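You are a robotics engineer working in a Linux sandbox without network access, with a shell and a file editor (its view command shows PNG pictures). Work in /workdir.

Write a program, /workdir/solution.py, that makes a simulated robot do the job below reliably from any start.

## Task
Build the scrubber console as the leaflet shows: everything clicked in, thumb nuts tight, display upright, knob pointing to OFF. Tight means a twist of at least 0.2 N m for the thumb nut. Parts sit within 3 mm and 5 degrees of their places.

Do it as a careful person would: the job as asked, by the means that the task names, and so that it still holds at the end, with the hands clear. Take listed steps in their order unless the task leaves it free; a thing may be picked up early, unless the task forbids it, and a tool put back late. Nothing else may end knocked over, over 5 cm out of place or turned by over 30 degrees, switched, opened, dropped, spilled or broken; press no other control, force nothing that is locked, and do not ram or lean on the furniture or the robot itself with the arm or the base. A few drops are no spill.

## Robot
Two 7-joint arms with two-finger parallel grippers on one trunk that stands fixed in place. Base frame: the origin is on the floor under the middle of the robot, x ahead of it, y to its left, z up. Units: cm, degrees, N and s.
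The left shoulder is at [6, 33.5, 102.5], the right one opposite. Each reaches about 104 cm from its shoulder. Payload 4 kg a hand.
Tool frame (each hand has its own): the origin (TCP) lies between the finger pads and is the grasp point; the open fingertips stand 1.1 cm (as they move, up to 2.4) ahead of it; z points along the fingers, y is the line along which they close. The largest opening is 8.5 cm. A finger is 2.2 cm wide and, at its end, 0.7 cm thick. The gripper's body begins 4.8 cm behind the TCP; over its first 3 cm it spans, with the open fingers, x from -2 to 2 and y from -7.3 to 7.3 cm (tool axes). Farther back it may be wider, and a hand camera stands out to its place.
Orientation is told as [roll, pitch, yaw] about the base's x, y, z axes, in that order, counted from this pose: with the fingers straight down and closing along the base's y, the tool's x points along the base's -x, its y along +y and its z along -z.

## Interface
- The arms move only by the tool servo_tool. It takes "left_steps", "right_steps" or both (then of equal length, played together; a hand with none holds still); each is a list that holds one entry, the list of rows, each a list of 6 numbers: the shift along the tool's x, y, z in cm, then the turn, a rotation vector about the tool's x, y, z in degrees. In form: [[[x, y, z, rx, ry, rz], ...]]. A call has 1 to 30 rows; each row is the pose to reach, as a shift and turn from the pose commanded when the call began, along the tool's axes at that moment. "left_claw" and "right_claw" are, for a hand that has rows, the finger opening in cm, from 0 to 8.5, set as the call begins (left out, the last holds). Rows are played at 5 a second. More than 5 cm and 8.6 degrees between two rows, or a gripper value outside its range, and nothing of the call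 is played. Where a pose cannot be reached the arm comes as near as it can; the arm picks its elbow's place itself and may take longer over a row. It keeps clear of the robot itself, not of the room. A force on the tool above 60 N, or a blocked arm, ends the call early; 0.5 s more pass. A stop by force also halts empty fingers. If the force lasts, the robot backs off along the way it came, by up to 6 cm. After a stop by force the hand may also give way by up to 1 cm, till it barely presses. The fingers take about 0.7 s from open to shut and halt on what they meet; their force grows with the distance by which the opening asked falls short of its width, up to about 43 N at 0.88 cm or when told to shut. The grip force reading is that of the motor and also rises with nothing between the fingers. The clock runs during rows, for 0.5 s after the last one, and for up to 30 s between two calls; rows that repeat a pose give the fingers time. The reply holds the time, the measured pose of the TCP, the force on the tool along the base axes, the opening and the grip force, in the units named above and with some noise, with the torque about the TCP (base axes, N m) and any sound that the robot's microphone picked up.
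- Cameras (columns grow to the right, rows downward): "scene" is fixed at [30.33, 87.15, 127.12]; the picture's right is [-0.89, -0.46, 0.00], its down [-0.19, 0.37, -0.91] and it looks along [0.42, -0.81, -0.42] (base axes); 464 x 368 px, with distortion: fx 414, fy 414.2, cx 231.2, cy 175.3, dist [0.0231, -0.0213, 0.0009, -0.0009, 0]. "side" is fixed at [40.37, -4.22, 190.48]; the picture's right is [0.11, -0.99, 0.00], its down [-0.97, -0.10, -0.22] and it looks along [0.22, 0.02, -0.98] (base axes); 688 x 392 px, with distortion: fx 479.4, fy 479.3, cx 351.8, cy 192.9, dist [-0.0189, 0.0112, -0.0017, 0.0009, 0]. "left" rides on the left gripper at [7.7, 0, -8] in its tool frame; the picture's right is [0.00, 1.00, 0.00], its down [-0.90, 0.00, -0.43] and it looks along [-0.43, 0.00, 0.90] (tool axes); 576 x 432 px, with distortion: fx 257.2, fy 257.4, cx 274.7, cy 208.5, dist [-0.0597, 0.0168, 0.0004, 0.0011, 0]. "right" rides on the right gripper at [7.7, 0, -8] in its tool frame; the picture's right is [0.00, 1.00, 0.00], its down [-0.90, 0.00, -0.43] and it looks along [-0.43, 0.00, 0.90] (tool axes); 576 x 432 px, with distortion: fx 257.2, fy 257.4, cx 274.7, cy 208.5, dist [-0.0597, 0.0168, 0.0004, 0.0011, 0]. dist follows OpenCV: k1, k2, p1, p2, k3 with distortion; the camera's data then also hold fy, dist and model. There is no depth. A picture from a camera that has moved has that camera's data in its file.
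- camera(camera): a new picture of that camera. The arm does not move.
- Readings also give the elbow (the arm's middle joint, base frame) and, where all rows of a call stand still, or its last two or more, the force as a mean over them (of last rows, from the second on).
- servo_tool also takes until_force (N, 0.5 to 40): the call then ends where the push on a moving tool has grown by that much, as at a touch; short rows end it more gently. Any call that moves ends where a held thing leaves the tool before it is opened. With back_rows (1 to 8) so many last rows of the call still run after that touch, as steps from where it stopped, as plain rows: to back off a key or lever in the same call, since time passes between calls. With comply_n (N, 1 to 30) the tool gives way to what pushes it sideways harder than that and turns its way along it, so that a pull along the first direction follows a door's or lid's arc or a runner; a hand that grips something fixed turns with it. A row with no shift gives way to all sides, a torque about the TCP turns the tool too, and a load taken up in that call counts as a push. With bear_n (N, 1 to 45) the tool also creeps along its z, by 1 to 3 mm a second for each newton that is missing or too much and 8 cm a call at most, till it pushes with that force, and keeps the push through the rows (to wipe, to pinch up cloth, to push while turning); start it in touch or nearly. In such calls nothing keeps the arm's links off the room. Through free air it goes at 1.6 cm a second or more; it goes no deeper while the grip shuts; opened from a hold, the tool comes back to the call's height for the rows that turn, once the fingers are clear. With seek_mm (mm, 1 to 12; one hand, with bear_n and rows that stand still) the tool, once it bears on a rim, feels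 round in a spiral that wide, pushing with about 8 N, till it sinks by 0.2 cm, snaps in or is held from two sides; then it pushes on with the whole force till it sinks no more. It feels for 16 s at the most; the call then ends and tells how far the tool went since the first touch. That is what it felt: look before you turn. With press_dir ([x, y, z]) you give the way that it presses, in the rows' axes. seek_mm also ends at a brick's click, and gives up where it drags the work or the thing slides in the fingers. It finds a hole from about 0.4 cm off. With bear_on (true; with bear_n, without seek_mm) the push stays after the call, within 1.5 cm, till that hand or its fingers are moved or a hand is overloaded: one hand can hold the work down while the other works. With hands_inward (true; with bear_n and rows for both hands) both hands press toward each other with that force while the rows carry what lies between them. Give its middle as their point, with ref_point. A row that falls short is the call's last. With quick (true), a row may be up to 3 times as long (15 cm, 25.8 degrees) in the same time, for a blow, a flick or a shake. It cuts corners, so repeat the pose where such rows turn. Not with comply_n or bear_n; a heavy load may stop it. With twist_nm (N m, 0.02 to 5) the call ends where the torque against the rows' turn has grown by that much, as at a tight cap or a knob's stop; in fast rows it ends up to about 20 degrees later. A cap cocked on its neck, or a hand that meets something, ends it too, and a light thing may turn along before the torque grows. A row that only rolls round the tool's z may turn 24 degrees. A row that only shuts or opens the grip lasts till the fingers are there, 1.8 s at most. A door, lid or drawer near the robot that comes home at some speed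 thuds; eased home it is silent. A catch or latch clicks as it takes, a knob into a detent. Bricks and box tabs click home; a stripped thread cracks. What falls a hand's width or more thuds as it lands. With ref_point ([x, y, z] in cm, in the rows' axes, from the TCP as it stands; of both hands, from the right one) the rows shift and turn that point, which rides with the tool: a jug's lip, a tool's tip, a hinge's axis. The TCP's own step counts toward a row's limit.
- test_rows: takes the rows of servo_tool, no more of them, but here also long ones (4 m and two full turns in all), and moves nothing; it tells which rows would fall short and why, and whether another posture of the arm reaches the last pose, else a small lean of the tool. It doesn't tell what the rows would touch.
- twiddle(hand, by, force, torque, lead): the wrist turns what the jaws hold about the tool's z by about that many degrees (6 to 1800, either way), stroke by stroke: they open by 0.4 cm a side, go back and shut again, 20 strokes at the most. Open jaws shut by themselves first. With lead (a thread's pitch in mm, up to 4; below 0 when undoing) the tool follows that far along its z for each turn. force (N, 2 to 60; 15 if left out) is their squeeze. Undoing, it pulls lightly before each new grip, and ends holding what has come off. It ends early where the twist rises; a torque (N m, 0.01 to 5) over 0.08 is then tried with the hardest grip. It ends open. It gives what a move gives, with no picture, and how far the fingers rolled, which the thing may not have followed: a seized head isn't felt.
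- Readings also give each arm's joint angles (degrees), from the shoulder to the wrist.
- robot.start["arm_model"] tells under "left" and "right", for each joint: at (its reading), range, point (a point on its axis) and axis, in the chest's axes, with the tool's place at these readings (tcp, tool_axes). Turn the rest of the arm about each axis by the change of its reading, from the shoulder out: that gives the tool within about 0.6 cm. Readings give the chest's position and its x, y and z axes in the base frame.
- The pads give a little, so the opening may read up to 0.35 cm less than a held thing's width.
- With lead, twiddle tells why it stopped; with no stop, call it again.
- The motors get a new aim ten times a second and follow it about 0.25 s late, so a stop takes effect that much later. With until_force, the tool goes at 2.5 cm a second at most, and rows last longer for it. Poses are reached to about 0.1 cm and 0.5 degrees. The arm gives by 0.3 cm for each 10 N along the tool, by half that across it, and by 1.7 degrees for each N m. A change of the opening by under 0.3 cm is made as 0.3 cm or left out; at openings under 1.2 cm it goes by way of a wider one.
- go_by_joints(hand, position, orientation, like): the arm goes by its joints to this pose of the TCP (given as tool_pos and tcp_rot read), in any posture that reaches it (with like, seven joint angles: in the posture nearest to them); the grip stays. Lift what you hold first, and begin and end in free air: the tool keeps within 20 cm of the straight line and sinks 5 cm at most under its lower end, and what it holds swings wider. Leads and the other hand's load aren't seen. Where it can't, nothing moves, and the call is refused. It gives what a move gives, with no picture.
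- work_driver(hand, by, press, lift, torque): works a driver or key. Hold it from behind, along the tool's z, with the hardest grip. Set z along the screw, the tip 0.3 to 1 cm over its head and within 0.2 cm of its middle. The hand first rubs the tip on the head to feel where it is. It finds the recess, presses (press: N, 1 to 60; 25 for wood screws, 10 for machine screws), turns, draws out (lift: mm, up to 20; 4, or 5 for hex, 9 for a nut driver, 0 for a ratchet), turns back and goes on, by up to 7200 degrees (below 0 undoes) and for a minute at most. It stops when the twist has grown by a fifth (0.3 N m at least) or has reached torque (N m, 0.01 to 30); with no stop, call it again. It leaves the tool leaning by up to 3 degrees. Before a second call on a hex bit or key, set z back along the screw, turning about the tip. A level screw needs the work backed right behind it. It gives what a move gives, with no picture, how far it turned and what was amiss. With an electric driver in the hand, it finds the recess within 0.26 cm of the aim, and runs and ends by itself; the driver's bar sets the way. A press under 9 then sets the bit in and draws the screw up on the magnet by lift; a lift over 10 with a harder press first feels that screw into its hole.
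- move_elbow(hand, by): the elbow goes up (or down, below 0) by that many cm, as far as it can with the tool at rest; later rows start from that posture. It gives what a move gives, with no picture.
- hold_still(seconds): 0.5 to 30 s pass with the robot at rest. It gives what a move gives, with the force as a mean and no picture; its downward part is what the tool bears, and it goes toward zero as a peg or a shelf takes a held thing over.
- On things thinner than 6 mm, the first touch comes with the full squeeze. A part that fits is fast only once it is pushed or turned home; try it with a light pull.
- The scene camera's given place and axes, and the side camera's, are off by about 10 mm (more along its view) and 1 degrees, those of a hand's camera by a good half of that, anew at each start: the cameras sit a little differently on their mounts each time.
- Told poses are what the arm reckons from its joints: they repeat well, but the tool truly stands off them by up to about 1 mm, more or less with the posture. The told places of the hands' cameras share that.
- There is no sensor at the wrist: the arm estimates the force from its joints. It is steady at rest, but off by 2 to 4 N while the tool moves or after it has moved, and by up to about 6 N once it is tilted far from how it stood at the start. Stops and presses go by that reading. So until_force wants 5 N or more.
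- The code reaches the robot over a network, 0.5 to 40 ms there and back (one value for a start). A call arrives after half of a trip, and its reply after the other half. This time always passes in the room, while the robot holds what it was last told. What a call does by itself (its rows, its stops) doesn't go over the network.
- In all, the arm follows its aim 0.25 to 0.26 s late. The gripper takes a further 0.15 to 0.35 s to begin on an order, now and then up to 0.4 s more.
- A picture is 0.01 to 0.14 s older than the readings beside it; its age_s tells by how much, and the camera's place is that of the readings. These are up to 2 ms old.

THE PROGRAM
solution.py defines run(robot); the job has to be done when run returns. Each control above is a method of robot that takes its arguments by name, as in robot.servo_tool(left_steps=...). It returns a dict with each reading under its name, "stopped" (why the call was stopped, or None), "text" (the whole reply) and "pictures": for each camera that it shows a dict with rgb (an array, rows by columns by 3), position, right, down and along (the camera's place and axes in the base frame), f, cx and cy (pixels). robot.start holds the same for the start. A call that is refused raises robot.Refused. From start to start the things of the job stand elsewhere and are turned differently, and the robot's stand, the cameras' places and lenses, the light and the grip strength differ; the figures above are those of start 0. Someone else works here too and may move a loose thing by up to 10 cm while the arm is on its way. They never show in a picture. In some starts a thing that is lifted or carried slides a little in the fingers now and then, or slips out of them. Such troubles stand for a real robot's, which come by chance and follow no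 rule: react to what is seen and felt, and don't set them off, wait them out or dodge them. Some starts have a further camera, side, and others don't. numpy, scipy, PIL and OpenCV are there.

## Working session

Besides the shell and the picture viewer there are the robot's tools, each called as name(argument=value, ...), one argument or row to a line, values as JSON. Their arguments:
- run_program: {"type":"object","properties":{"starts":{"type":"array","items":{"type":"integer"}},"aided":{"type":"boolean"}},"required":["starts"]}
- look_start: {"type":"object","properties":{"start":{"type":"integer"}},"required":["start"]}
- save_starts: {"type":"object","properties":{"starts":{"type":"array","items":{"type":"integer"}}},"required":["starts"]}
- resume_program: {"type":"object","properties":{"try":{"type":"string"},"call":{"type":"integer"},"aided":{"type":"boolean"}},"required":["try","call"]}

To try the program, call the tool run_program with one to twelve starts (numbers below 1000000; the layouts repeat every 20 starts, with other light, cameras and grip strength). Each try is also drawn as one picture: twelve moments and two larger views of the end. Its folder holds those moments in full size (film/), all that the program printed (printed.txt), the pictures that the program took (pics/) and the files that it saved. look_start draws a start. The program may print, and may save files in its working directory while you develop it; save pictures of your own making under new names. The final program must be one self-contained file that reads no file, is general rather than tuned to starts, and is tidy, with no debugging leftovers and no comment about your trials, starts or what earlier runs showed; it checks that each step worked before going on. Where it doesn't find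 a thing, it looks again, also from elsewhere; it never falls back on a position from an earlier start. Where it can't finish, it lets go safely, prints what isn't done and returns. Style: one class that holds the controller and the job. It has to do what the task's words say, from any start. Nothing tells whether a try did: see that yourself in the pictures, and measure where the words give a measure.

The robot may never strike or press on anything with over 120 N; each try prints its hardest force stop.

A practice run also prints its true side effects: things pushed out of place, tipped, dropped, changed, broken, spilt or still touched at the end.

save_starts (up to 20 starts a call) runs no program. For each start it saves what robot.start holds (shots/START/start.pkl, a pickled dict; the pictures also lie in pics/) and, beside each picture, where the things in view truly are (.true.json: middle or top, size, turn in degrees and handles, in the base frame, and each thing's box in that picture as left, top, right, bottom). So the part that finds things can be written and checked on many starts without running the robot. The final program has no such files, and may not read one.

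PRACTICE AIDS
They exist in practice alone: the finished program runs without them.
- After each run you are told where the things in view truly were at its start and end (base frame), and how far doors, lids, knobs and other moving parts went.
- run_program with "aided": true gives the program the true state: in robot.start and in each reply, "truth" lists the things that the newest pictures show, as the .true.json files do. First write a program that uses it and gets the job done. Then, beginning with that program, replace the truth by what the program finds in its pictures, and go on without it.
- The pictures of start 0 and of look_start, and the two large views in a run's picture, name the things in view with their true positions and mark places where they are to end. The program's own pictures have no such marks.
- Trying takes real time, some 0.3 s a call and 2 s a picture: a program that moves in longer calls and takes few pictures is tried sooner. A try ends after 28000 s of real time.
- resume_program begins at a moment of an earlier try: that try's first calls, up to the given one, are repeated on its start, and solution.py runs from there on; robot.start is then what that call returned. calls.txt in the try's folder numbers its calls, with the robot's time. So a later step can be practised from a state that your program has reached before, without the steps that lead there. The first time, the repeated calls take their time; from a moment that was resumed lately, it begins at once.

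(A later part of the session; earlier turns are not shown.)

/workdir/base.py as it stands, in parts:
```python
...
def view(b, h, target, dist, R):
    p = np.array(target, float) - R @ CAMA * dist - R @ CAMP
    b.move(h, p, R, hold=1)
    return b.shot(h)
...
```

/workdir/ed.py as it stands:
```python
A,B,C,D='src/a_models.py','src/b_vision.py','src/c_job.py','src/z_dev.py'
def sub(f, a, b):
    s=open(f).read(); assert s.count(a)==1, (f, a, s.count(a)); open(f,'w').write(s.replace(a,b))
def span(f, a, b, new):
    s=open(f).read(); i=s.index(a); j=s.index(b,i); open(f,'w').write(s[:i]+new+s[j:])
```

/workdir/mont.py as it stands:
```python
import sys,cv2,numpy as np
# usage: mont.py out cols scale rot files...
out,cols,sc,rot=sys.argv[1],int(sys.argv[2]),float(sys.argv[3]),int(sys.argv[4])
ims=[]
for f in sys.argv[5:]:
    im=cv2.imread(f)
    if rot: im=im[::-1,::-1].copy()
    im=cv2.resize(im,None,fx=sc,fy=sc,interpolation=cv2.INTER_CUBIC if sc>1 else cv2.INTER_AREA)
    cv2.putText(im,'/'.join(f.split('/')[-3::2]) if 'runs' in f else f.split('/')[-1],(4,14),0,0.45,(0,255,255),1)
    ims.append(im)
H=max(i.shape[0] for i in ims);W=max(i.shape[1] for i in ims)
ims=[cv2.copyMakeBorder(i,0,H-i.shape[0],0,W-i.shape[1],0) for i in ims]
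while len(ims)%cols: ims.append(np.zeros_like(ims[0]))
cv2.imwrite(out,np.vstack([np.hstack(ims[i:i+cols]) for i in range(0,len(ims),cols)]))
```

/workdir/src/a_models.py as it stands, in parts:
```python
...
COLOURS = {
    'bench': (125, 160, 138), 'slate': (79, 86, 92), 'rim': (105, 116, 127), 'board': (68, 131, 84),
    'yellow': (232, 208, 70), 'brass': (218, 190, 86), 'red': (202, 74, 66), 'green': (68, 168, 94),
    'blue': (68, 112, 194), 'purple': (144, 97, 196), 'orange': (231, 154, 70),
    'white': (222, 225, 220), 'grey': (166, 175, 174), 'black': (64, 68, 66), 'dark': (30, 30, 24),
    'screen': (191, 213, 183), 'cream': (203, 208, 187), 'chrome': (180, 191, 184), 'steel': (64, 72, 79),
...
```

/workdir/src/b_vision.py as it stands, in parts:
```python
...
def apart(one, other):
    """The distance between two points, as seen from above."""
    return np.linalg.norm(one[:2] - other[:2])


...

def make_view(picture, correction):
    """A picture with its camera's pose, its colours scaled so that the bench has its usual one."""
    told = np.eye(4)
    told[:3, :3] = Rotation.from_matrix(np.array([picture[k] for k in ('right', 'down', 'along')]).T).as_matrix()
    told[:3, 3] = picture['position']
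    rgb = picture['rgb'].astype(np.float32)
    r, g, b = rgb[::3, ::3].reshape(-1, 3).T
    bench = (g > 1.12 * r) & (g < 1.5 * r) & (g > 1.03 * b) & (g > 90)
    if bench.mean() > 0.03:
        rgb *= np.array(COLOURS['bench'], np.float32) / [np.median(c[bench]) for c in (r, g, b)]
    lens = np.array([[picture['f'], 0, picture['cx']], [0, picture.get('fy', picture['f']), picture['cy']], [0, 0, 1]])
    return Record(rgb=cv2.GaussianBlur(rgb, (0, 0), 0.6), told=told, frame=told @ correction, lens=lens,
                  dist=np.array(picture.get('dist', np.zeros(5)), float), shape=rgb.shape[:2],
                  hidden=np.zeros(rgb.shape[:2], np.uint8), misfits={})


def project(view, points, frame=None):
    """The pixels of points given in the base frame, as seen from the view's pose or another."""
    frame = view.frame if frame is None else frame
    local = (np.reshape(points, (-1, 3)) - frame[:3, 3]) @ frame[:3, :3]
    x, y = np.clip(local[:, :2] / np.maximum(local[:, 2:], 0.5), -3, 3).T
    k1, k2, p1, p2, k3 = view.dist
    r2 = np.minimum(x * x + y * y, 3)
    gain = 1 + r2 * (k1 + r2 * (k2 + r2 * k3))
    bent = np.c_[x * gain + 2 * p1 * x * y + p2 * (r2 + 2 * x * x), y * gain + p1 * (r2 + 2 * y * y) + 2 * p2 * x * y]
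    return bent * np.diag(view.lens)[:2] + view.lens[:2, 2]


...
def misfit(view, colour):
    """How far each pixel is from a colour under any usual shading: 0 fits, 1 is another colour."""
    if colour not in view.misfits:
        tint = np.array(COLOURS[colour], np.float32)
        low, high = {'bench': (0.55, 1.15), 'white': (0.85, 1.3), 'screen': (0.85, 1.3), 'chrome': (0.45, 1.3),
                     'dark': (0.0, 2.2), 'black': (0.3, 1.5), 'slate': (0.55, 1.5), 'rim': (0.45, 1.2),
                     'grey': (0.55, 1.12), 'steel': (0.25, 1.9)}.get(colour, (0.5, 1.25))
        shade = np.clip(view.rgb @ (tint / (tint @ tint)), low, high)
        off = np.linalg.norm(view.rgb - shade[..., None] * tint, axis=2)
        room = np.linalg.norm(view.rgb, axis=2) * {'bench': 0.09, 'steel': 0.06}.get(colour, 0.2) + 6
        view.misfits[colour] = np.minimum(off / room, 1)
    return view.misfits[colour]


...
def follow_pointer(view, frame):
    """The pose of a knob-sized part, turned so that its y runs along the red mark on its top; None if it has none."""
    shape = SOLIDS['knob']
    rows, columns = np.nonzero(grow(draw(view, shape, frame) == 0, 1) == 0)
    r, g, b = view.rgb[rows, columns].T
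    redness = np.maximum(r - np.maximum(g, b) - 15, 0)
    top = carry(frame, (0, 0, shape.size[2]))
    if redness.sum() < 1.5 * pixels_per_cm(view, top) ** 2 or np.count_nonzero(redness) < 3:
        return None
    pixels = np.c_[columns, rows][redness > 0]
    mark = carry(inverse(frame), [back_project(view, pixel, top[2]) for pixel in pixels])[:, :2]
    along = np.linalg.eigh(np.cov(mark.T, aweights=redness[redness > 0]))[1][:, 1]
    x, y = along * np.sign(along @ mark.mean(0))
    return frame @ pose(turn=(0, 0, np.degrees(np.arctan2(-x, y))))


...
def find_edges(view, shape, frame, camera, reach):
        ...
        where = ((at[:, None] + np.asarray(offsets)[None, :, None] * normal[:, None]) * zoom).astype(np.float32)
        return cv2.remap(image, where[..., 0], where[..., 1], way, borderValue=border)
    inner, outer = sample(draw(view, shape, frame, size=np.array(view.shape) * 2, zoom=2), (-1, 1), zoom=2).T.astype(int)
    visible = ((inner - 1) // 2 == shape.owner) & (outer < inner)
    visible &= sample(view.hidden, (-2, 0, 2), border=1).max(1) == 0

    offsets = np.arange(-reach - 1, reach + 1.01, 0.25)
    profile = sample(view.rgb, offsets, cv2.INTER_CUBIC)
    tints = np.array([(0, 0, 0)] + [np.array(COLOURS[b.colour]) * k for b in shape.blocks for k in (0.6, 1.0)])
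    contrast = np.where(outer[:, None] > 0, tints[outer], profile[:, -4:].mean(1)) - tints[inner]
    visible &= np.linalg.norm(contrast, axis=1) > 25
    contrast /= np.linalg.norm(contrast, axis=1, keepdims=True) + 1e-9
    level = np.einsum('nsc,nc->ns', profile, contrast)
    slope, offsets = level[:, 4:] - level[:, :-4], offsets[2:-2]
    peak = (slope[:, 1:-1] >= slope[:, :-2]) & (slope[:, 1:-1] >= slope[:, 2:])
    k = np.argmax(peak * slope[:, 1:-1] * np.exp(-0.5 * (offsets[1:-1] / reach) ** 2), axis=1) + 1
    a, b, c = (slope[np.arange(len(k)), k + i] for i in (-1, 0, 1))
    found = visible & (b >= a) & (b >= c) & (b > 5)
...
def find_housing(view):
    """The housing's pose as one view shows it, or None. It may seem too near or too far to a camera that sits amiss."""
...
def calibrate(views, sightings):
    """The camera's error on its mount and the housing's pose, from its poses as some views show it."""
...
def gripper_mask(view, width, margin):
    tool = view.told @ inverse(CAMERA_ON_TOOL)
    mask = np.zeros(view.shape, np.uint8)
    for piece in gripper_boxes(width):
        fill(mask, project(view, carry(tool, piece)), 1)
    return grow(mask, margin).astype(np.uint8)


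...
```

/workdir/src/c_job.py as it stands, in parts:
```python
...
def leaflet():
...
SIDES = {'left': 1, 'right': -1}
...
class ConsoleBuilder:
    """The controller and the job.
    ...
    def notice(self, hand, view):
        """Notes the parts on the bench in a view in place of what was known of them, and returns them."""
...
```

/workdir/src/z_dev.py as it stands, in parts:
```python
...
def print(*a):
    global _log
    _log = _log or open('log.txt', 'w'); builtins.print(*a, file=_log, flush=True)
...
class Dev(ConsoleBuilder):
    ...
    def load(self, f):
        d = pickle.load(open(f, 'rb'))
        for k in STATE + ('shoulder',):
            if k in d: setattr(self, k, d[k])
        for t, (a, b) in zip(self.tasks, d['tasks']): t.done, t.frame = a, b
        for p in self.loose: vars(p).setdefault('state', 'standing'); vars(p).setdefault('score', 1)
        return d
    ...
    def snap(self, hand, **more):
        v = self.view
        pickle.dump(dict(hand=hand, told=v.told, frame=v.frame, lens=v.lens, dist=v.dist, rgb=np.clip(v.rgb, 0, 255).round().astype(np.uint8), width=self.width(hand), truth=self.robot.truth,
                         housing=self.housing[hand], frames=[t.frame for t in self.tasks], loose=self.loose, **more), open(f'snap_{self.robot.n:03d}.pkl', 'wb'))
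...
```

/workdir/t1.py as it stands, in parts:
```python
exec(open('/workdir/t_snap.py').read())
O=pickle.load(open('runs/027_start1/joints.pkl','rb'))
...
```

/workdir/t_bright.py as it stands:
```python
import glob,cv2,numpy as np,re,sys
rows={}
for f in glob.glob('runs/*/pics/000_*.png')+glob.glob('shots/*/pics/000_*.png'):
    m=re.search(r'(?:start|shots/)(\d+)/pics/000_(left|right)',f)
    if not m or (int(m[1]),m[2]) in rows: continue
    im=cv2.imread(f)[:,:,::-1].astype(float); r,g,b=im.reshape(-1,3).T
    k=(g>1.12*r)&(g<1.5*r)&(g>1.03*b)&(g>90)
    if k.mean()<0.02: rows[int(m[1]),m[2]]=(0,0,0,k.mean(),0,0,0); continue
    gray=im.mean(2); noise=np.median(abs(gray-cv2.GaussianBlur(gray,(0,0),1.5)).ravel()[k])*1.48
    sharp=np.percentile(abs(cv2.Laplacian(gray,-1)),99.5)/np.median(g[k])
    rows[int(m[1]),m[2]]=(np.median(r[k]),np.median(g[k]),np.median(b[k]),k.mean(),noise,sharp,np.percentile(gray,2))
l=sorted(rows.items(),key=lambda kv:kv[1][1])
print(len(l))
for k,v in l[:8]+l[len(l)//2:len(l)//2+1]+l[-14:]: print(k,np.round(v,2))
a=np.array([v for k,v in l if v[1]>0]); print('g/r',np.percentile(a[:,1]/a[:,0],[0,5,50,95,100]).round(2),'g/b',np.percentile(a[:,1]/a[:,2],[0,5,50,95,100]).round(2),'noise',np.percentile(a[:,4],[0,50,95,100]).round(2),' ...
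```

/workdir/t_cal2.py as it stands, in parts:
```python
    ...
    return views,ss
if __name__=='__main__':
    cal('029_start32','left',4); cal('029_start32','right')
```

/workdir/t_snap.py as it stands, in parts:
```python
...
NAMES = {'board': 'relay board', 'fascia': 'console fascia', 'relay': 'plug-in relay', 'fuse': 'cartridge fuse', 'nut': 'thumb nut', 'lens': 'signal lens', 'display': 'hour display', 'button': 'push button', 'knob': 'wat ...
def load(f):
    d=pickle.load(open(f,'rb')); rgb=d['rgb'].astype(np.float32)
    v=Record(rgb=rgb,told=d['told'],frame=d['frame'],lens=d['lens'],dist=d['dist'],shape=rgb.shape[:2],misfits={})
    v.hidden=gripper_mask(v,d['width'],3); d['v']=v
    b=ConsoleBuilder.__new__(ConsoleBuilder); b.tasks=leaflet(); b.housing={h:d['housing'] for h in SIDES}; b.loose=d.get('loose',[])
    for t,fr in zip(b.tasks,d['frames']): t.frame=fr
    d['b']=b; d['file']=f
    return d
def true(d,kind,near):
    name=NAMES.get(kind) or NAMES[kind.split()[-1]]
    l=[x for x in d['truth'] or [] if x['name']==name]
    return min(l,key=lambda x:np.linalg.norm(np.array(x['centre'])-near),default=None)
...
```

save_starts(
  starts=[1000,1001,1002,1003,1004,1005,1006,1007,1008,1009,1010,1011,1012,1013,1014,1015,1016,1017,1018,1019],
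)

```text
shots/1000: start.pkl, pics/000_scene.true.json, pics/000_right.true.json, pics/000_left.true.json, pics/000_side.true.json
shots/1001: start.pkl, pics/000_scene.true.json, pics/000_right.true.json, pics/000_left.true.json, pics/000_side.true.json
shots/1002: start.pkl, pics/000_scene.true.json, pics/000_right.true.json, pics/000_left.true.json, pics/000_side.true.json
shots/1003: start.pkl, pics/000_scene.true.json, pics/000_right.true.json, pics/000_left.true.json, pics/000_side.true.json
shots/1004: start.pkl, pics/000_scene.true.json, pics/000_right.true.json, pics/000_left.true.json, pics/000_side.true.json
shots/1005: start.pkl, pics/000_scene.true.json, pics/000_right.true.json, pics/000_left.true.json, pics/000_side.true.json
shots/1006: start.pkl, pics/000_scene.true.json, pics/000_right.true.json, pics/000_left.true.json, pics/000_side.true.json
shots/1007: start.pkl, pics/000_scene.true.json, pics/000_right.true.json, pics/000_left.true.json, pics/000_side.true.json
shots/1008: start.pkl, pics/000_scene.true.json, pics/000_right.true.json, pics/000_left.true.json, pics/000_side.true.json
shots/1009: start.pkl, pics/000_scene.true.json, pics/000_right.true.json, pics/000_left.true.json, pics/000_side.true.json
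shots/1010: start.pkl, pics/000_scene.true.json, pics/000_right.true.json, pics/000_left.true.json, pics/000_side.true.json
shots/1011: start.pkl, pics/000_scene.true.json, pics/000_right.true.json, pics/000_left.true.json, pics/000_side.true.json
shots/1012: start.pkl, pics/000_scene.true.json, pics/000_right.true.json, pics/000_left.true.json, pics/000_side.true.json
shots/1013: start.pkl, pics/000_scene.true.json, pics/000_right.true.json, pics/000_left.true.json, pics/000_side.true.json
shots/1014: start.pkl, pics/000_scene.true.json, pics/000_right.true.json, pics/000_left.true.json, pics/000_side.true.json
shots/1015: start.pkl, pics/000_scene.true.json, pics/000_right.true.json, pics/000_left.true.json, pics/000_side.true.json
shots/1016: start.pkl, pics/000_scene.true.json, pics/000_right.true.json, pics/000_left.true.json, pics/000_side.true.json
shots/1017: start.pkl, pics/000_scene.true.json, pics/000_right.true.json, pics/000_left.true.json, pics/000_side.true.json
shots/1018: start.pkl, pics/000_scene.true.json, pics/000_right.true.json, pics/000_left.true.json, pics/000_side.true.json
shots/1019: start.pkl, pics/000_scene.true.json, pics/000_right.true.json, pics/000_left.true.json, pics/000_side.true.json
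```

save_starts(
  starts=[1020,1021,1022,1023,1024,1025,1026,1027,1028,1029,1030,1031,1032,1033,1034,1035,1036,1037,1038,1039],
)

```text
shots/1020: start.pkl, pics/000_scene.true.json, pics/000_right.true.json, pics/000_left.true.json, pics/000_side.true.json
shots/1021: start.pkl, pics/000_scene.true.json, pics/000_right.true.json, pics/000_left.true.json, pics/000_side.true.json
shots/1022: start.pkl, pics/000_scene.true.json, pics/000_right.true.json, pics/000_left.true.json, pics/000_side.true.json
shots/1023: start.pkl, pics/000_scene.true.json, pics/000_right.true.json, pics/000_left.true.json, pics/000_side.true.json
shots/1024: start.pkl, pics/000_scene.true.json, pics/000_right.true.json, pics/000_left.true.json, pics/000_side.true.json
shots/1025: start.pkl, pics/000_scene.true.json, pics/000_right.true.json, pics/000_left.true.json, pics/000_side.true.json
shots/1026: start.pkl, pics/000_scene.true.json, pics/000_right.true.json, pics/000_left.true.json, pics/000_side.true.json
shots/1027: start.pkl, pics/000_scene.true.json, pics/000_right.true.json, pics/000_left.true.json, pics/000_side.true.json
shots/1028: start.pkl, pics/000_scene.true.json, pics/000_right.true.json, pics/000_left.true.json, pics/000_side.true.json
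shots/1029: start.pkl, pics/000_scene.true.json, pics/000_right.true.json, pics/000_left.true.json, pics/000_side.true.json
shots/1030: start.pkl, pics/000_scene.true.json, pics/000_right.true.json, pics/000_left.true.json, pics/000_side.true.json
shots/1031: start.pkl, pics/000_scene.true.json, pics/000_right.true.json, pics/000_left.true.json, pics/000_side.true.json
shots/1032: start.pkl, pics/000_scene.true.json, pics/000_right.true.json, pics/000_left.true.json, pics/000_side.true.json
shots/1033: start.pkl, pics/000_scene.true.json, pics/000_right.true.json, pics/000_left.true.json, pics/000_side.true.json
shots/1034: start.pkl, pics/000_scene.true.json, pics/000_right.true.json, pics/000_left.true.json, pics/000_side.true.json
shots/1035: start.pkl, pics/000_scene.true.json, pics/000_right.true.json, pics/000_left.true.json, pics/000_side.true.json
shots/1036: start.pkl, pics/000_scene.true.json, pics/000_right.true.json, pics/000_left.true.json, pics/000_side.true.json
shots/1037: start.pkl, pics/000_scene.true.json, pics/000_right.true.json, pics/000_left.true.json, pics/000_side.true.json
shots/1038: start.pkl, pics/000_scene.true.json, pics/000_right.true.json, pics/000_left.true.json, pics/000_side.true.json
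shots/1039: start.pkl, pics/000_scene.true.json, pics/000_right.true.json, pics/000_left.true.json, pics/000_side.true.json
```

save_starts(
  starts=[1040,1041,1042,1043,1044,1045,1046,1047,1048,1049,1050,1051,1052,1053,1054,1055,1056,1057,1058,1059],
)

```text
shots/1040: start.pkl, pics/000_scene.true.json, pics/000_right.true.json, pics/000_left.true.json, pics/000_side.true.json
shots/1041: start.pkl, pics/000_scene.true.json, pics/000_right.true.json, pics/000_left.true.json, pics/000_side.true.json
shots/1042: start.pkl, pics/000_scene.true.json, pics/000_right.true.json, pics/000_left.true.json, pics/000_side.true.json
shots/1043: start.pkl, pics/000_scene.true.json, pics/000_right.true.json, pics/000_left.true.json, pics/000_side.true.json
shots/1044: start.pkl, pics/000_scene.true.json, pics/000_right.true.json, pics/000_left.true.json, pics/000_side.true.json
shots/1045: start.pkl, pics/000_scene.true.json, pics/000_right.true.json, pics/000_left.true.json, pics/000_side.true.json
shots/1046: start.pkl, pics/000_scene.true.json, pics/000_right.true.json, pics/000_left.true.json, pics/000_side.true.json
shots/1047: start.pkl, pics/000_scene.true.json, pics/000_right.true.json, pics/000_left.true.json, pics/000_side.true.json
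shots/1048: start.pkl, pics/000_scene.true.json, pics/000_right.true.json, pics/000_left.true.json, pics/000_side.true.json
shots/1049: start.pkl, pics/000_scene.true.json, pics/000_right.true.json, pics/000_left.true.json, pics/000_side.true.json
shots/1050: start.pkl, pics/000_scene.true.json, pics/000_right.true.json, pics/000_left.true.json, pics/000_side.true.json
shots/1051: start.pkl, pics/000_scene.true.json, pics/000_right.true.json, pics/000_left.true.json, pics/000_side.true.json
shots/1052: start.pkl, pics/000_scene.true.json, pics/000_right.true.json, pics/000_left.true.json, pics/000_side.true.json
shots/1053: start.pkl, pics/000_scene.true.json, pics/000_right.true.json, pics/000_left.true.json, pics/000_side.true.json
shots/1054: start.pkl, pics/000_scene.true.json, pics/000_right.true.json, pics/000_left.true.json, pics/000_side.true.json
shots/1055: start.pkl, pics/000_scene.true.json, pics/000_right.true.json, pics/000_left.true.json, pics/000_side.true.json
shots/1056: start.pkl, pics/000_scene.true.json, pics/000_right.true.json, pics/000_left.true.json, pics/000_side.true.json
shots/1057: start.pkl, pics/000_scene.true.json, pics/000_right.true.json, pics/000_left.true.json, pics/000_side.true.json
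shots/1058: start.pkl, pics/000_scene.true.json, pics/000_right.true.json, pics/000_left.true.json, pics/000_side.true.json
shots/1059: start.pkl, pics/000_scene.true.json, pics/000_right.true.json, pics/000_left.true.json, pics/000_side.true.json
```

save_starts(
  starts=[1060,1061,1062,1063,1064,1065,1066,1067,1068,1069,1070,1071,1072,1073,1074,1075,1076,1077,1078,1079],
)

```text
shots/1060: start.pkl, pics/000_scene.true.json, pics/000_right.true.json, pics/000_left.true.json, pics/000_side.true.json
shots/1061: start.pkl, pics/000_scene.true.json, pics/000_right.true.json, pics/000_left.true.json, pics/000_side.true.json
shots/1062: start.pkl, pics/000_scene.true.json, pics/000_right.true.json, pics/000_left.true.json, pics/000_side.true.json
shots/1063: start.pkl, pics/000_scene.true.json, pics/000_right.true.json, pics/000_left.true.json, pics/000_side.true.json
shots/1064: start.pkl, pics/000_scene.true.json, pics/000_right.true.json, pics/000_left.true.json, pics/000_side.true.json
shots/1065: start.pkl, pics/000_scene.true.json, pics/000_right.true.json, pics/000_left.true.json, pics/000_side.true.json
shots/1066: start.pkl, pics/000_scene.true.json, pics/000_right.true.json, pics/000_left.true.json, pics/000_side.true.json
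shots/1067: start.pkl, pics/000_scene.true.json, pics/000_right.true.json, pics/000_left.true.json, pics/000_side.true.json
shots/1068: start.pkl, pics/000_scene.true.json, pics/000_right.true.json, pics/000_left.true.json, pics/000_side.true.json
shots/1069: start.pkl, pics/000_scene.true.json, pics/000_right.true.json, pics/000_left.true.json, pics/000_side.true.json
shots/1070: start.pkl, pics/000_scene.true.json, pics/000_right.true.json, pics/000_left.true.json, pics/000_side.true.json
shots/1071: start.pkl, pics/000_scene.true.json, pics/000_right.true.json, pics/000_left.true.json, pics/000_side.true.json
shots/1072: start.pkl, pics/000_scene.true.json, pics/000_right.true.json, pics/000_left.true.json, pics/000_side.true.json
shots/1073: start.pkl, pics/000_scene.true.json, pics/000_right.true.json, pics/000_left.true.json, pics/000_side.true.json
shots/1074: start.pkl, pics/000_scene.true.json, pics/000_right.true.json, pics/000_left.true.json, pics/000_side.true.json
shots/1075: start.pkl, pics/000_scene.true.json, pics/000_right.true.json, pics/000_left.true.json, pics/000_side.true.json
shots/1076: start.pkl, pics/000_scene.true.json, pics/000_right.true.json, pics/000_left.true.json, pics/000_side.true.json
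shots/1077: start.pkl, pics/000_scene.true.json, pics/000_right.true.json, pics/000_left.true.json, pics/000_side.true.json
shots/1078: start.pkl, pics/000_scene.true.json, pics/000_right.true.json, pics/000_left.true.json, pics/000_side.true.json
shots/1079: start.pkl, pics/000_scene.true.json, pics/000_right.true.json, pics/000_left.true.json, pics/000_side.true.json
```

save_starts(
  starts=[1080,1081,1082,1083,1084,1085,1086,1087,1088,1089,1090,1091,1092,1093,1094,1095,1096,1097,1098,1099],
)

```text
shots/1080: start.pkl, pics/000_scene.true.json, pics/000_right.true.json, pics/000_left.true.json, pics/000_side.true.json
shots/1081: start.pkl, pics/000_scene.true.json, pics/000_right.true.json, pics/000_left.true.json, pics/000_side.true.json
shots/1082: start.pkl, pics/000_scene.true.json, pics/000_right.true.json, pics/000_left.true.json, pics/000_side.true.json
shots/1083: start.pkl, pics/000_scene.true.json, pics/000_right.true.json, pics/000_left.true.json, pics/000_side.true.json
shots/1084: start.pkl, pics/000_scene.true.json, pics/000_right.true.json, pics/000_left.true.json, pics/000_side.true.json
shots/1085: start.pkl, pics/000_scene.true.json, pics/000_right.true.json, pics/000_left.true.json, pics/000_side.true.json
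shots/1086: start.pkl, pics/000_scene.true.json, pics/000_right.true.json, pics/000_left.true.json, pics/000_side.true.json
shots/1087: start.pkl, pics/000_scene.true.json, pics/000_right.true.json, pics/000_left.true.json, pics/000_side.true.json
shots/1088: start.pkl, pics/000_scene.true.json, pics/000_right.true.json, pics/000_left.true.json, pics/000_side.true.json
shots/1089: start.pkl, pics/000_scene.true.json, pics/000_right.true.json, pics/000_left.true.json, pics/000_side.true.json
shots/1090: start.pkl, pics/000_scene.true.json, pics/000_right.true.json, pics/000_left.true.json, pics/000_side.true.json
shots/1091: start.pkl, pics/000_scene.true.json, pics/000_right.true.json, pics/000_left.true.json, pics/000_side.true.json
shots/1092: start.pkl, pics/000_scene.true.json, pics/000_right.true.json, pics/000_left.true.json, pics/000_side.true.json
shots/1093: start.pkl, pics/000_scene.true.json, pics/000_right.true.json, pics/000_left.true.json, pics/000_side.true.json
shots/1094: start.pkl, pics/000_scene.true.json, pics/000_right.true.json, pics/000_left.true.json, pics/000_side.true.json
shots/1095: start.pkl, pics/000_scene.true.json, pics/000_right.true.json, pics/000_left.true.json, pics/000_side.true.json
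shots/1096: start.pkl, pics/000_scene.true.json, pics/000_right.true.json, pics/000_left.true.json, pics/000_side.true.json
shots/1097: start.pkl, pics/000_scene.true.json, pics/000_right.true.json, pics/000_left.true.json, pics/000_side.true.json
shots/1098: start.pkl, pics/000_scene.true.json, pics/000_right.true.json, pics/000_left.true.json, pics/000_side.true.json
shots/1099: start.pkl, pics/000_scene.true.json, pics/000_right.true.json, pics/000_left.true.json, pics/000_side.true.json
```

```bash
cd /workdir && sed -i 's/^print(len(l))/np.set_printoptions(suppress=True); print(len(l))/' t_bright.py && python t_bright.py; python - <<'E'
import glob,cv2,numpy as np
for s,h in (('031_start50','right'),('031_start47','right'),('030_start41','right'),('031_start45','right')):
    out=[]
    for f in sorted(glob.glob(f'/workdir/runs/{s}/pics/*_{h}.png'))[:30]:
        im=cv2.imread(f)[:,:,::-1].astype(float); r,g,b=im.reshape(-1,3).T
        k=(g>1.12*r)&(g<1.5*r)&(g>1.03*b)&(g>90)
        out.append(f'{np.median(g[k]):.0f}/{im.mean():.0f}' if k.any() else '-')
    print(s,' '.join(out))
E
```

```text
314
(1012, 'left') [0. 0. 0. 0. 0. 0. 0.]
(1037, 'left') [0.   0.   0.   0.01 0.   0.   0.  ]
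(1015, 'left') [0.   0.   0.   0.01 0.   0.   0.  ]
(1044, 'right') [0.   0.   0.   0.01 0.   0.   0.  ]
(41, 'right') [103.   124.   108.     0.32   1.49   1.05  20.67]
(1028, 'right') [ 97.   128.   121.     0.31   0.69   0.38  17.67]
(1010, 'right') [101.   130.   123.     0.33   1.16   0.75  24.33]
(1036, 'right') [107.   139.   127.     0.33   1.65   0.39  26.33]
(26, 'right') [136.   174.   155.     0.37   1.4    0.32  34.67]
(1096, 'right') [160.   202.   182.     0.35   1.16   0.51  34.67]
(1004, 'left') [157.   203.   187.     0.3    1.05   0.51  41.33]
(1051, 'right') [164.   203.   187.     0.34   1.72   0.78  35.67]
(1079, 'right') [152.   203.   197.     0.07   1.67   0.51  46.  ]
(12, 'right') [170.   205.   184.     0.42   1.04   0.25  37.67]
(1046, 'left') [162.   205.   189.     0.38   2.09   0.62  47.33]
(1054, 'left') [168.   205.   181.     0.4    1.1    0.24  40.67]
(1017, 'left') [163.   205.   183.     0.37   1.     0.79  38.  ]
(19, 'left') [163.   206.   190.     0.29   0.89   0.41  39.33]
(1037, 'right') [171.   210.   192.     0.34   2.     0.7   45.67]
(1089, 'right') [161.   214.   204.     0.26   1.28   0.79  37.33]
(1097, 'right') [174.   217.   201.     0.36   1.8    0.47  49.33]
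(47, 'right') [176.   224.   206.     0.34   1.87   0.35  45.67]
(50, 'right') [177.   225.   209.     0.38   1.15   0.69  42.33]
g/r [1.16 1.21 1.27 1.33 1.42] g/b [1.03 1.05 1.09 1.14 1.16] noise [0.69 1.36 2.29 2.54] sharp [0.18 0.23 0.44 1.05]
031_start50 225/172 239/168 245/164 246/174 245/171 248/182 248/190 249/191 254/194 247/175 213/126 197/111 232/152 245/182 223/147 240/164 246/166 246/178 240/174 242/158 245/159 234/156 248/190 230/165 241/164 240/164 249/186 237/173 244/191 254/193
031_start47 224/170 168/116 160/108 145/107 176/119 208/154 192/151 198/152 195/144 188/136 171/107 145/86 175/117 184/133 179/130 179/128 191/135 196/145 191/142 187/123 185/121 181/123 182/122 194/123 172/122 168/118 183/148 200/156 205/136 199/129
030_start41 124/99 132/91 120/80 124/94 147/95 149/110 153/123 149/116 157/112 136/95 120/75 120/72 131/88 136/90 165/89 141/86 154/94 144/129 135/113 144/132 155/135 146/121 148/135 150/129 148/125 134/70 151/77 152/109 146/95 142/107
031_start45 187/146 172/117 184/125 162/120 177/117 186/140 194/155 194/153 193/148 181/133 160/99 151/91 187/126 185/133 183/123 177/124 186/130 201/149 169/126 184/123 177/117 184/126 191/140 184/126 176/121 180/123 191/157 187/153 191/122 184/114
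```

```bash
cd /workdir && python mont.py v/m.png 3 0.8 0 shots/1012/pics/000_left.png shots/1037/pics/000_left.png shots/1015/pics/000_left.png shots/1044/pics/000_right.png shots/1079/pics/000_right.png shots/1028/pics/000_right.png; python - <<'E'
import glob,cv2,numpy as np,re,json,pickle
exec(open('src/a_models.py').read()+open('src/b_vision.py').read())
rows=[]
for f in glob.glob('shots/*/pics/000_left.png')+glob.glob('shots/*/pics/000_right.png'):
    im=cv2.imread(f)[:,:,::-1]; j=json.load(open(f[:-3]+'json')); j['rgb']=im
    v=make_view(j,np.eye(4)); s=1 if 'left' in f else -1
    pts=np.array([(x,y*s,74) for x in np.arange(52,64,1.) for y in np.arange(-10,50,2.)])
    px=project(v,pts).astype(int); ok=(px[:,0]>5)&(px[:,0]<570)&(px[:,1]>5)&(px[:,1]<250)
    c=np.median(im[px[ok,1],px[ok,0]],axis=0); rows.append((c[1]/c[0],c[1]/c[2],c[1],f))
a=np.array([r[:3] for r in rows]); print(np.percentile(a,[0,1,5,50,95,99,100],axis=0).round(3))
for r in sorted(rows,key=lambda r:r[1])[:8]+sorted(rows,key=lambda r:r[0])[:3]+sorted(rows,key=lambda r:r[0])[-3:]: print(np.round(r[:3],2),r[3])
E
```

```text
[[nan nan nan]
 [nan nan nan]
 [nan nan nan]
 [nan nan nan]
 [nan nan nan]
 [nan nan nan]
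 [nan nan nan]]
[  1.61   0.94 182.  ] shots/1037/pics/000_left.png
[  1.61   0.95 155.  ] shots/1015/pics/000_left.png
[  1.43   1.   184.  ] shots/1044/pics/000_right.png
[  1.33   1.01 146.  ] shots/1012/pics/000_left.png
[  1.32   1.02 212.  ] shots/1079/pics/000_right.png
[  1.34   1.03 175.5 ] shots/1008/pics/000_right.png
[  1.31   1.03 168.  ] shots/1062/pics/000_left.png
[  1.32   1.03 151.  ] shots/1022/pics/000_left.png
[  1.15   1.16 175.  ] shots/1086/pics/000_right.png
[  1.16   1.15 159.  ] shots/1034/pics/000_right.png
[  1.17   1.15 162.  ] shots/1078/pics/000_left.png
[nan nan nan] shots/15/pics/000_right.png
[  1.42   1.04 177.  ] shots/1014/pics/000_right.png
[  1.61   0.95 155.  ] shots/1015/pics/000_left.png
numpy/_core/fromnumeric.py:3860: RuntimeWarning: Mean of empty slice.
  return _methods._mean(a, axis=axis, dtype=dtype,
numpy/_core/_methods.py:136: RuntimeWarning: invalid value encountered in divide
  ret = um.true_divide(
```

View /workdir/v/m.png

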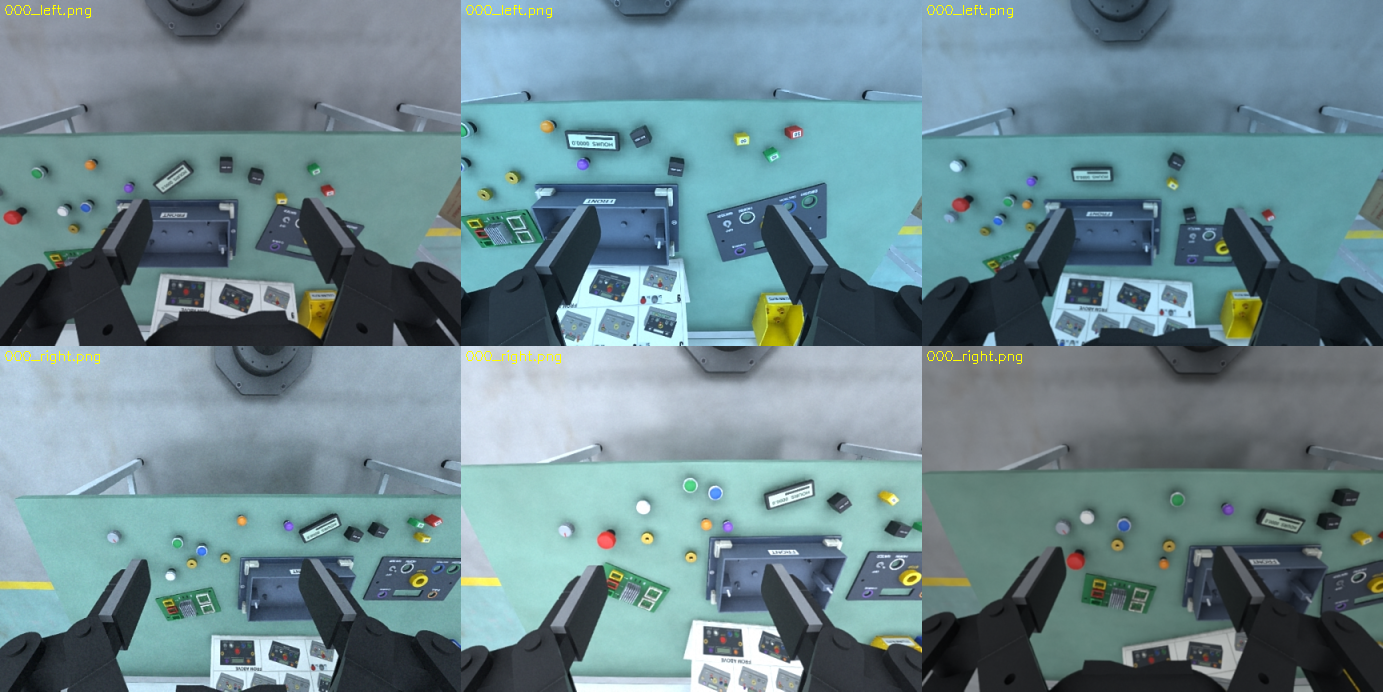

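```bash
cd /workdir && python - <<'E'
from ed import *
span(B,"def make_view(","def project(",'''def make_view(picture, correction):
    """A picture with its camera's pose, its colours scaled so that the bench has its usual one.

    The bench is told by its mild green, which outlasts a warm or cold cast. No colour shows brighter than the ceiling.
    """
    told = np.eye(4)
    told[:3, :3] = Rotation.from_matrix(np.array([picture[k] for k in ('right', 'down', 'along')]).T).as_matrix()
    told[:3, 3] = picture['position']
    rgb, gain = picture['rgb'].astype(np.float32), np.ones(3, np.float32)
    r, g, b = cv2.blur(rgb, (4, 4))[::4, ::4].reshape(-1, 3).T
    bench = (g * g > 1.2 * r * b) & (g * g < 1.75 * r * b) & (g > 0.9 * r) & (g > 0.5 * np.percentile(g, 90))
    if bench.mean() > 0.02:
        gain *= np.array(COLOURS['bench']) / [np.median(c[bench]) for c in (r, g, b)]
    lens = np.array([[picture['f'], 0, picture['cx']], [0, picture.get('fy', picture['f']), picture['cy']], [0, 0, 1]])
    return Record(rgb=cv2.GaussianBlur(rgb * gain, (0, 0), 0.6), ceiling=255 * gain, told=told, frame=told @ correction,
                  lens=lens, dist=np.array(picture.get('dist', np.zeros(5)), float), shape=rgb.shape[:2],
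                  hidden=np.zeros(rgb.shape[:2], np.uint8), misfits={})


''')
sub(B,"off = np.linalg.norm(view.rgb - shade[..., None] * tint, axis=2)","off = np.linalg.norm(view.rgb - np.minimum(shade[..., None] * tint, view.ceiling), axis=2)")
sub(B,"""    tints = np.array([(0, 0, 0)] + [np.array(COLOURS[b.colour]) * k for b in shape.blocks for k in (0.6, 1.0)])
""","""    tints = np.minimum([(0, 0, 0)] + [np.array(COLOURS[b.colour]) * k for b in shape.blocks for k in (0.6, 1)], view.ceiling)
""")
sub(D,"lens=v.lens, dist=v.dist, rgb=","lens=v.lens, ceiling=v.ceiling, dist=v.dist, rgb=")
sub('t_snap.py',"shape=rgb.shape[:2],misfits={})","shape=rgb.shape[:2],misfits={},ceiling=d.get('ceiling',np.full(3,255,np.float32)))")
E
cat > t_rep.py <<'E'
# replays calibration + survey of runs from their pictures, optionally degraded
from t_snap import *
import json
def pic(f,deg=None):
    j=json.load(open(f[:-3]+'json')); im=cv2.imread(f)[:,:,::-1]
    if deg:
        j['rgb']=im; v=make_view(j,np.eye(4)); x=im*(v.ceiling/255)   # bench at its usual colour
        if deg.get('blur'): x=cv2.GaussianBlur(x,(0,0),deg['blur'])
        x=x*np.array(deg.get('gain',(1.1,1.1,1.1)))+np.random.default_rng(0).normal(0,deg.get('noise',0),x.shape)
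        im=np.clip(x,0,255).round().astype(np.uint8)
    j['rgb']=im; return j
def truth(start):
    seen={}
    for f in glob.glob(f'shots/{start%20}/pics/*.true.json'):
        t=json.load(open(f)); t=t.get('things',t) if isinstance(t,dict) else t
        for x in t: seen[x['name'],round(x['centre'][0]),round(x['centre'][1])]=x
    return list(seen.values())
def replay(run,deg=None,hands=SIDES):
    b=ConsoleBuilder.__new__(ConsoleBuilder); b.tasks=leaflet(); b.housing={}; b.loose=[]; b.upset=False; b.mount={h:np.eye(4) for h in SIDES}; info=[]
    for hand in hands:
        fs=sorted(glob.glob(f'{run}/pics/0*_{hand}.png'))[1:8]; views=[]; ss=[]
        for f in fs[:4]:
            v=make_view(pic(f,deg),np.eye(4)); v.hidden=gripper_mask(v,8.5,16); s=find_housing(v)
            if s is not None: views.append(v); ss.append(s)
        if len(views)<3: info.append(f'{hand} NOCAL {len(views)}'); continue
        b.mount[hand],b.housing[hand],share=calibrate(views,ss); info.append(f'{hand[0]}{len(views)} {share:.2f} {b.housing[hand][:2,3]}')
        b.housing.setdefault('left',b.housing[hand])
        for f in fs[4:]:
            v=make_view(pic(f,deg),b.mount[hand]); v.hidden=gripper_mask(v,8.5,3); b.notice(hand,v)
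    return b,info
DEGS={'asis':None,'bright':dict(gain=(1.62,1.62,1.62)),'vbright':dict(gain=(1.72,1.72,1.72)),'dark':dict(gain=(.65,.65,.65),noise=4),'blue':dict(gain=(.85,1.1,1.38)),'warm':dict(gain=(1.4,1.1,.9)),'blur':dict(blur=1.2),'noise':dict(noise=8),'bluebright':dict(gain=(1.2,1.5,1.9))}
if __name__=='__main__':
  for run in sorted(glob.glob(sys.argv[1])):
    start=int(run.split('start')[-1]); T=truth(start)
    for name in sys.argv[2:]:
        b,info=replay(run,DEGS[name]); need=[t.kind for t in b.tasks]; extra=[]; worst=0
        for p in sorted(b.loose,key=lambda p:-p.score):
            nm=NAMES.get(p.kind) or NAMES[p.kind.split()[-1]]
            e=min([apart(np.array(x['centre']),p.frame[:,3]) for x in T if x['name']==nm],default=0)
            if p.kind in need and e<1.2: need.remove(p.kind); worst=max(worst,e)
            else: extra.append((p.kind,p.frame[:2,3].round().tolist(),round(float(p.score),2)))
        low=min(b.loose,key=lambda p:p.score,default=None)
        print(start,name,*info,'| missing',need,'extra',extra,f'worst {worst:.2f}',low and f'low {low.kind} {low.score:.2f}',flush=True)
E
time python t_rep.py 'runs/031_start*' asis
```

```text
45 asis l4 0.94 [76.01  0.12] r4 0.93 [75.94  0.13] | missing [] extra [] worst 0.38 low blue button 0.30
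46 asis l4 0.93 [76.14 -0.  ] r4 0.95 [76.   -0.03] | missing [] extra [] worst 0.23 low green button 0.30
47 asis l4 0.95 [76.07  0.03] r4 0.95 [76.05 -0.  ] | missing [] extra [] worst 0.30 low green button 0.28
48 asis l4 0.95 [75.96  0.01] r4 0.96 [75.99  0.04] | missing [] extra [] worst 0.27 low red fuse 0.30
49 asis l4 0.94 [75.96 -0.01] r4 0.93 [76.11 -0.11] | missing [] extra [] worst 0.22 low knob 0.19
50 asis l4 0.93 [76.01 -0.02] r4 0.96 [75.96  0.01] | missing [] extra [] worst 0.26 low blue button 0.31
51 asis l4 0.93 [76.1  -0.04] r4 0.93 [75.95 -0.07] | missing [] extra [] worst 0.22 low knob 0.36
52 asis l4 0.93 [76.04 -0.07] r4 0.94 [75.94 -0.03] | missing [] extra [] worst 0.21 low green button 0.32
53 asis l4 0.95 [75.95 -0.03] r4 0.94 [75.99 -0.07] | missing [] extra [] worst 0.25 low green button 0.30
54 asis l4 0.94 [76.03 -0.16] r4 0.93 [75.97 -0.09] | missing [] extra [] worst 0.23 low knob 0.24
57 asis l4 0.95 [75.98 -0.05] r4 0.93 [76.06  0.02] | missing [] extra [] worst 0.20 low red fuse 0.34
59 asis l4 0.95 [75.96 -0.03] r4 0.95 [76.04  0.01] | missing [] extra [] worst 0.21 low green button 0.33
real	2m21.270s
user	2m20.791s
sys	0m1.972s
```

```bash
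cd /workdir && export OMP_NUM_THREADS=1 && (python t_rep.py 'runs/031_start4[5-8]' bright vbright dark blue > /tmp/a.txt 2>&1 & python t_rep.py 'runs/031_start4[5-8]' warm blur noise bluebright > /tmp/b.txt 2>&1; wait); cat /tmp/a.txt /tmp/b.txt | sed 's/\[7[56]\.[^]]*\]//g' | sort -k2,2 -k1,1 | cut -c1-250
```

```text
45 blue l4 0.94  r4 0.93  | missing [] extra [] worst 0.38 low blue button 0.29
46 blue l4 0.94  r4 0.95  | missing [] extra [] worst 0.23 low green button 0.30
47 blue l4 0.95  r4 0.96  | missing [] extra [] worst 0.30 low green button 0.28
48 blue l4 0.95  r4 0.95  | missing [] extra [] worst 0.27 low red fuse 0.29
45 bluebright l4 0.93  r4 0.93  | missing ['white button'] extra [('knob', [53.0, -33.0], 0.19)] worst 0.37 low knob 0.19
46 bluebright l4 0.95  r4 0.95  | missing ['white button'] extra [('knob', [55.0, -38.0], 0.27)] worst 0.24 low blue button 0.22
47 bluebright l4 0.96  r4 0.95  | missing ['white button'] extra [('knob', [63.0, -37.0], 0.31)] worst 0.30 low blue button 0.16
48 bluebright l4 0.96  r4 0.95  | missing ['white button', 'blue button'] extra [('knob', [58.0, -37.0], 0.27)] worst 0.28 low knob 0.27
45 blur l3 0.86  r4 0.85  | missing [] extra [] worst 0.45 low red fuse 0.24
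46 blur l4 0.88  r4 0.90  | missing [] extra [] worst 0.24 low green button 0.25
47 blur l4 0.86  r4 0.87  | missing [] extra [] worst 0.30 low green button 0.23
48 blur l4 0.86  r4 0.86  | missing [] extra [] worst 0.31 low red fuse 0.23
45 bright l4 0.91  r4 0.93  | missing [] extra [] worst 0.38 low yellow fuse 0.21
46 bright l4 0.94  r4 0.95  | missing [] extra [] worst 0.24 low green button 0.26
47 bright l4 0.93  r4 0.94  | missing [] extra [] worst 0.30 low blue button 0.23
48 bright l4 0.95  r4 0.95  | missing ['orange lens'] extra [('nut', [70.0, -20.0], 0.24)] worst 0.32 low nut 0.24
45 dark l4 0.90  r4 0.92  | missing [] extra [] worst 0.38 low blue button 0.24
46 dark l4 0.93  r4 0.94  | missing [] extra [] worst 0.32 low green button 0.27
47 dark l4 0.92  r4 0.93  | missing [] extra [] worst 0.30 low red fuse 0.23
48 dark l4 0.94  r4 0.90  | missing [] extra [] worst 0.28 low red fuse 0.26
45 noise l4 0.89  r4 0.92  | missing [] extra [] worst 0.39 low blue button 0.23
46 noise l4 0.91  r4 0.93  | missing [] extra [] worst 0.32 low green button 0.26
47 noise l4 0.92  r4 0.93  | missing [] extra [] worst 0.30 low red fuse 0.22
48 noise l4 0.93  r4 0.88  | missing [] extra [] worst 0.27 low red fuse 0.25
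45 vbright l4 0.87  r4 0.91  | missing ['display'] extra [('white button', [57.0, -1.0], 0.27)] worst 0.41 low yellow fuse 0.17
46 vbright l4 0.92  r4 0.95  | missing [] extra [] worst 0.26 low fascia 0.21
47 vbright l4 0.91  r4 0.90  | missing ['relay', 'knob'] extra [('white button', [67.0, -48.0], 0.22)] worst 0.34 low display 0.12
48 vbright l4 0.94  r4 0.92  | missing ['orange lens', 'blue button', 'knob'] extra [('white button', [62.0, -42.0], 0.3), ('nut', [70.0, -20.0], 0.2)] worst 0.35 low display 0.15
45 warm l4 0.94  r4 0.93  | missing [] extra [] worst 0.38 low blue button 0.28
46 warm l4 0.94  r4 0.95  | missing [] extra [] worst 0.23 low green button 0.30
47 warm l4 0.95  r4 0.96  | missing [] extra [] worst 0.30 low green button 0.29
48 warm l4 0.95  r4 0.96  | missing [] extra [] worst 0.27 low red fuse 0.29
```

```bash
cd /workdir && python - <<'E'
from ed import *
sub(B,"    redness = np.maximum(r - np.maximum(g, b) - 15, 0)\n","    redness = np.maximum(r - np.maximum(g, b) - 15, 0) * (g < 0.93 * view.ceiling[1])\n")
E
export OMP_NUM_THREADS=1; (python t_rep.py 'runs/031_start4[5-8]' bluebright > /tmp/a.txt 2>&1 & python t_rep.py 'runs/031_start5[01]' asis bright > /tmp/b.txt 2>&1; wait); cat /tmp/a.txt /tmp/b.txt | sed 's/\[7[56]\.[^]]*\]//g' | sort -k2,2 -k1,1 | cut -c1-250
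cat >> t_bright.py <<'E'
l=[kv for kv in l if kv[1][1]>0]
print('blurry',[(k,round(v[5],2)) for k,v in sorted(l,key=lambda kv:kv[1][5])[:8]])
print('noisy',[(k,round(v[4]/v[1]*100,2)) for k,v in sorted(l,key=lambda kv:-kv[1][4]/kv[1][1])[:6]])
E
python t_bright.py | tail -2
python - <<'E'
import pickle,glob,numpy as np
R=[]
for f in glob.glob('/workdir/shots/*/start.pkl'):
    d=pickle.load(open(f,'rb')); p=d['pictures']
    R.append((int(f.split('/')[3]),*d['chest position'],p['left']['f'],p['right']['f'],*d['left_tool_pos'],*d['right_tool_pos']))
R=np.array(R); np.set_printoptions(suppress=True,precision=2,linewidth=200); print(R.min(0)); print(R.max(0))
E
```

```text
50 asis l4 0.93  r4 0.96  | missing [] extra [] worst 0.26 low blue button 0.31
51 asis l4 0.93  r4 0.93  | missing [] extra [] worst 0.22 low knob 0.36
45 bluebright l4 0.93  r4 0.93  | missing [] extra [] worst 0.37 low yellow fuse 0.24
46 bluebright l4 0.95  r4 0.95  | missing [] extra [] worst 0.24 low blue button 0.22
47 bluebright l4 0.96  r4 0.95  | missing [] extra [] worst 0.30 low blue button 0.16
48 bluebright l4 0.96  r4 0.95  | missing ['blue button'] extra [] worst 0.28 low board 0.29
50 bright l4 0.92  r4 0.96  | missing [] extra [] worst 0.26 low knob 0.26
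51 bright l4 0.93  r4 0.93  | missing [] extra [] worst 0.22 low knob 0.26
blurry [((32, 'right'), np.float64(0.18)), ((52, 'right'), np.float64(0.18)), ((20, 'left'), np.float64(0.19)), ((24, 'right'), np.float64(0.19)), ((14, 'right'), np.float64(0.2)), ((1077, 'right'), np.float64(0.2)), ((1043, 'right'), np.float64(0.2)), ((17, 'left'), np.float64(0.21))]
noisy [((1060, 'right'), np.float64(1.62)), ((1056, 'left'), np.float64(1.53)), ((1053, 'right'), np.float64(1.52)), ((1016, 'left'), np.float64(1.46)), ((1062, 'left'), np.float64(1.44)), ((42, 'left'), np.float64(1.43))]
[  0.    -0.03  -0.03 102.45 257.2  257.2   42.     8.92  99.52  29.01 -58.99  99.62]
[1099.      0.02    0.02  102.5   257.2   257.2    52.98   22.98  110.4    54.65  -16.25  110.41]
```

```bash
cd /workdir && cat > t_slips.py <<'E'
import glob,re
for f in sorted(glob.glob('runs/0*/log.txt')):
    L=open(f).read().split('\n'); kind=''
    for i,l in enumerate(L):
        if l.startswith('====='): kind=l[6:]
        if 'has slipped' in l:
            call=next((x for x in L[i-1:i-6:-1] if 'left the tool' in x), L[i-3])
            m=re.search(r'(\d+)r .*?-> (\[.*?\]).*?(row \d+|$)',call)
            rest=[]
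            for x in L[i+1:]:
                if x.startswith('====='): break
                rest.append(x)
            tr=next((re.sub(r'[(),]','',x.split('true')[1])[:60] for x in rest if x.startswith(('study','close'))),'')
            print(f.split('/')[1],kind,m and m.groups(),'FAILED' if any('FAILED' in x or 'ABORT' in x for x in rest) else 'ok',tr)
E
python t_slips.py | sed 's/  */ /g' | cut -c1-170
```

```text
026_start12 relay ('30', '[61.36, 43.4, 80.95]', 'row 8') FAILED 
026_start12 red fuse ('30', '[69.48, 14.78, 84.22]', 'row 30') ok [[70.7 27.1 75.5] -134.0 89]
026_start12 red fuse ('22', '[69.53, 56.19, 80.76]', 'row 8') ok [[67.1 56.1 75.1] -114.0 90]
026_start12 red fuse ('30', '[69.89, 53.06, 80.91]', 'row 6') ok [[70.4 57.3 75.3] 111.0 0]
026_start12 fascia ('19', '[79.11, 21.29, 84.26]', 'row 6') ok [[79.3 23.1 78.8] -104.0 17]
029_start21 nut ('15', '[76.38, -14.04, 85.84]', 'row 11') ok [[75.9 -17.2 74.7] -75.0 0]
029_start27 board ('25', '[75.57, -0.07, 82.2]', 'row 25') ok [[76.0 0.0 77.1] -90.0 0]
029_start29 relay ('20', '[64.57, 15.8, 83.57]', 'row 9') ok [[63.4 21.4 75.4] 86.0 90]
029_start30 knob ('29', '[70.1, -12.92, 85.02]', 'row 24') ok []
030_start34 board ('24', '[81.46, -21.75, 86.19]', 'row 9') ok [[82.6 -24.2 75.7] -74.0 2]
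030_start34 yellow fuse ('26', '[57.05, 22.67, 80.96]', 'row 6') ok [[54.0 25.6 74.7] -85.0 90]
030_start34 white button ('30', '[71.34, -4.65, 86.04]', 'row 29') FAILED [[71.5 -4.7 81.6] -92.0 69]
030_start34 green button ('30', '[63.27, -10.29, 83.66]', 'row 17') ok [[63.7 -13.7 75.5] -144.0 90]
030_start41 nut ('11', '[75.96, -18.28, 81.65]', 'row 11') ok [[75.7 -18.1 74.7] -76.0 0]
030_start41 white button ('26', '[64.69, -21.43, 81.56]', 'row 13') ok [[54.8 -20.8 75.4] -173.0 72]
030_start42 stop button ('20', '[74.86, -20.65, 82.36]', 'row 14') ok [[74.8 -27.0 76.0] -69.0 0]
```

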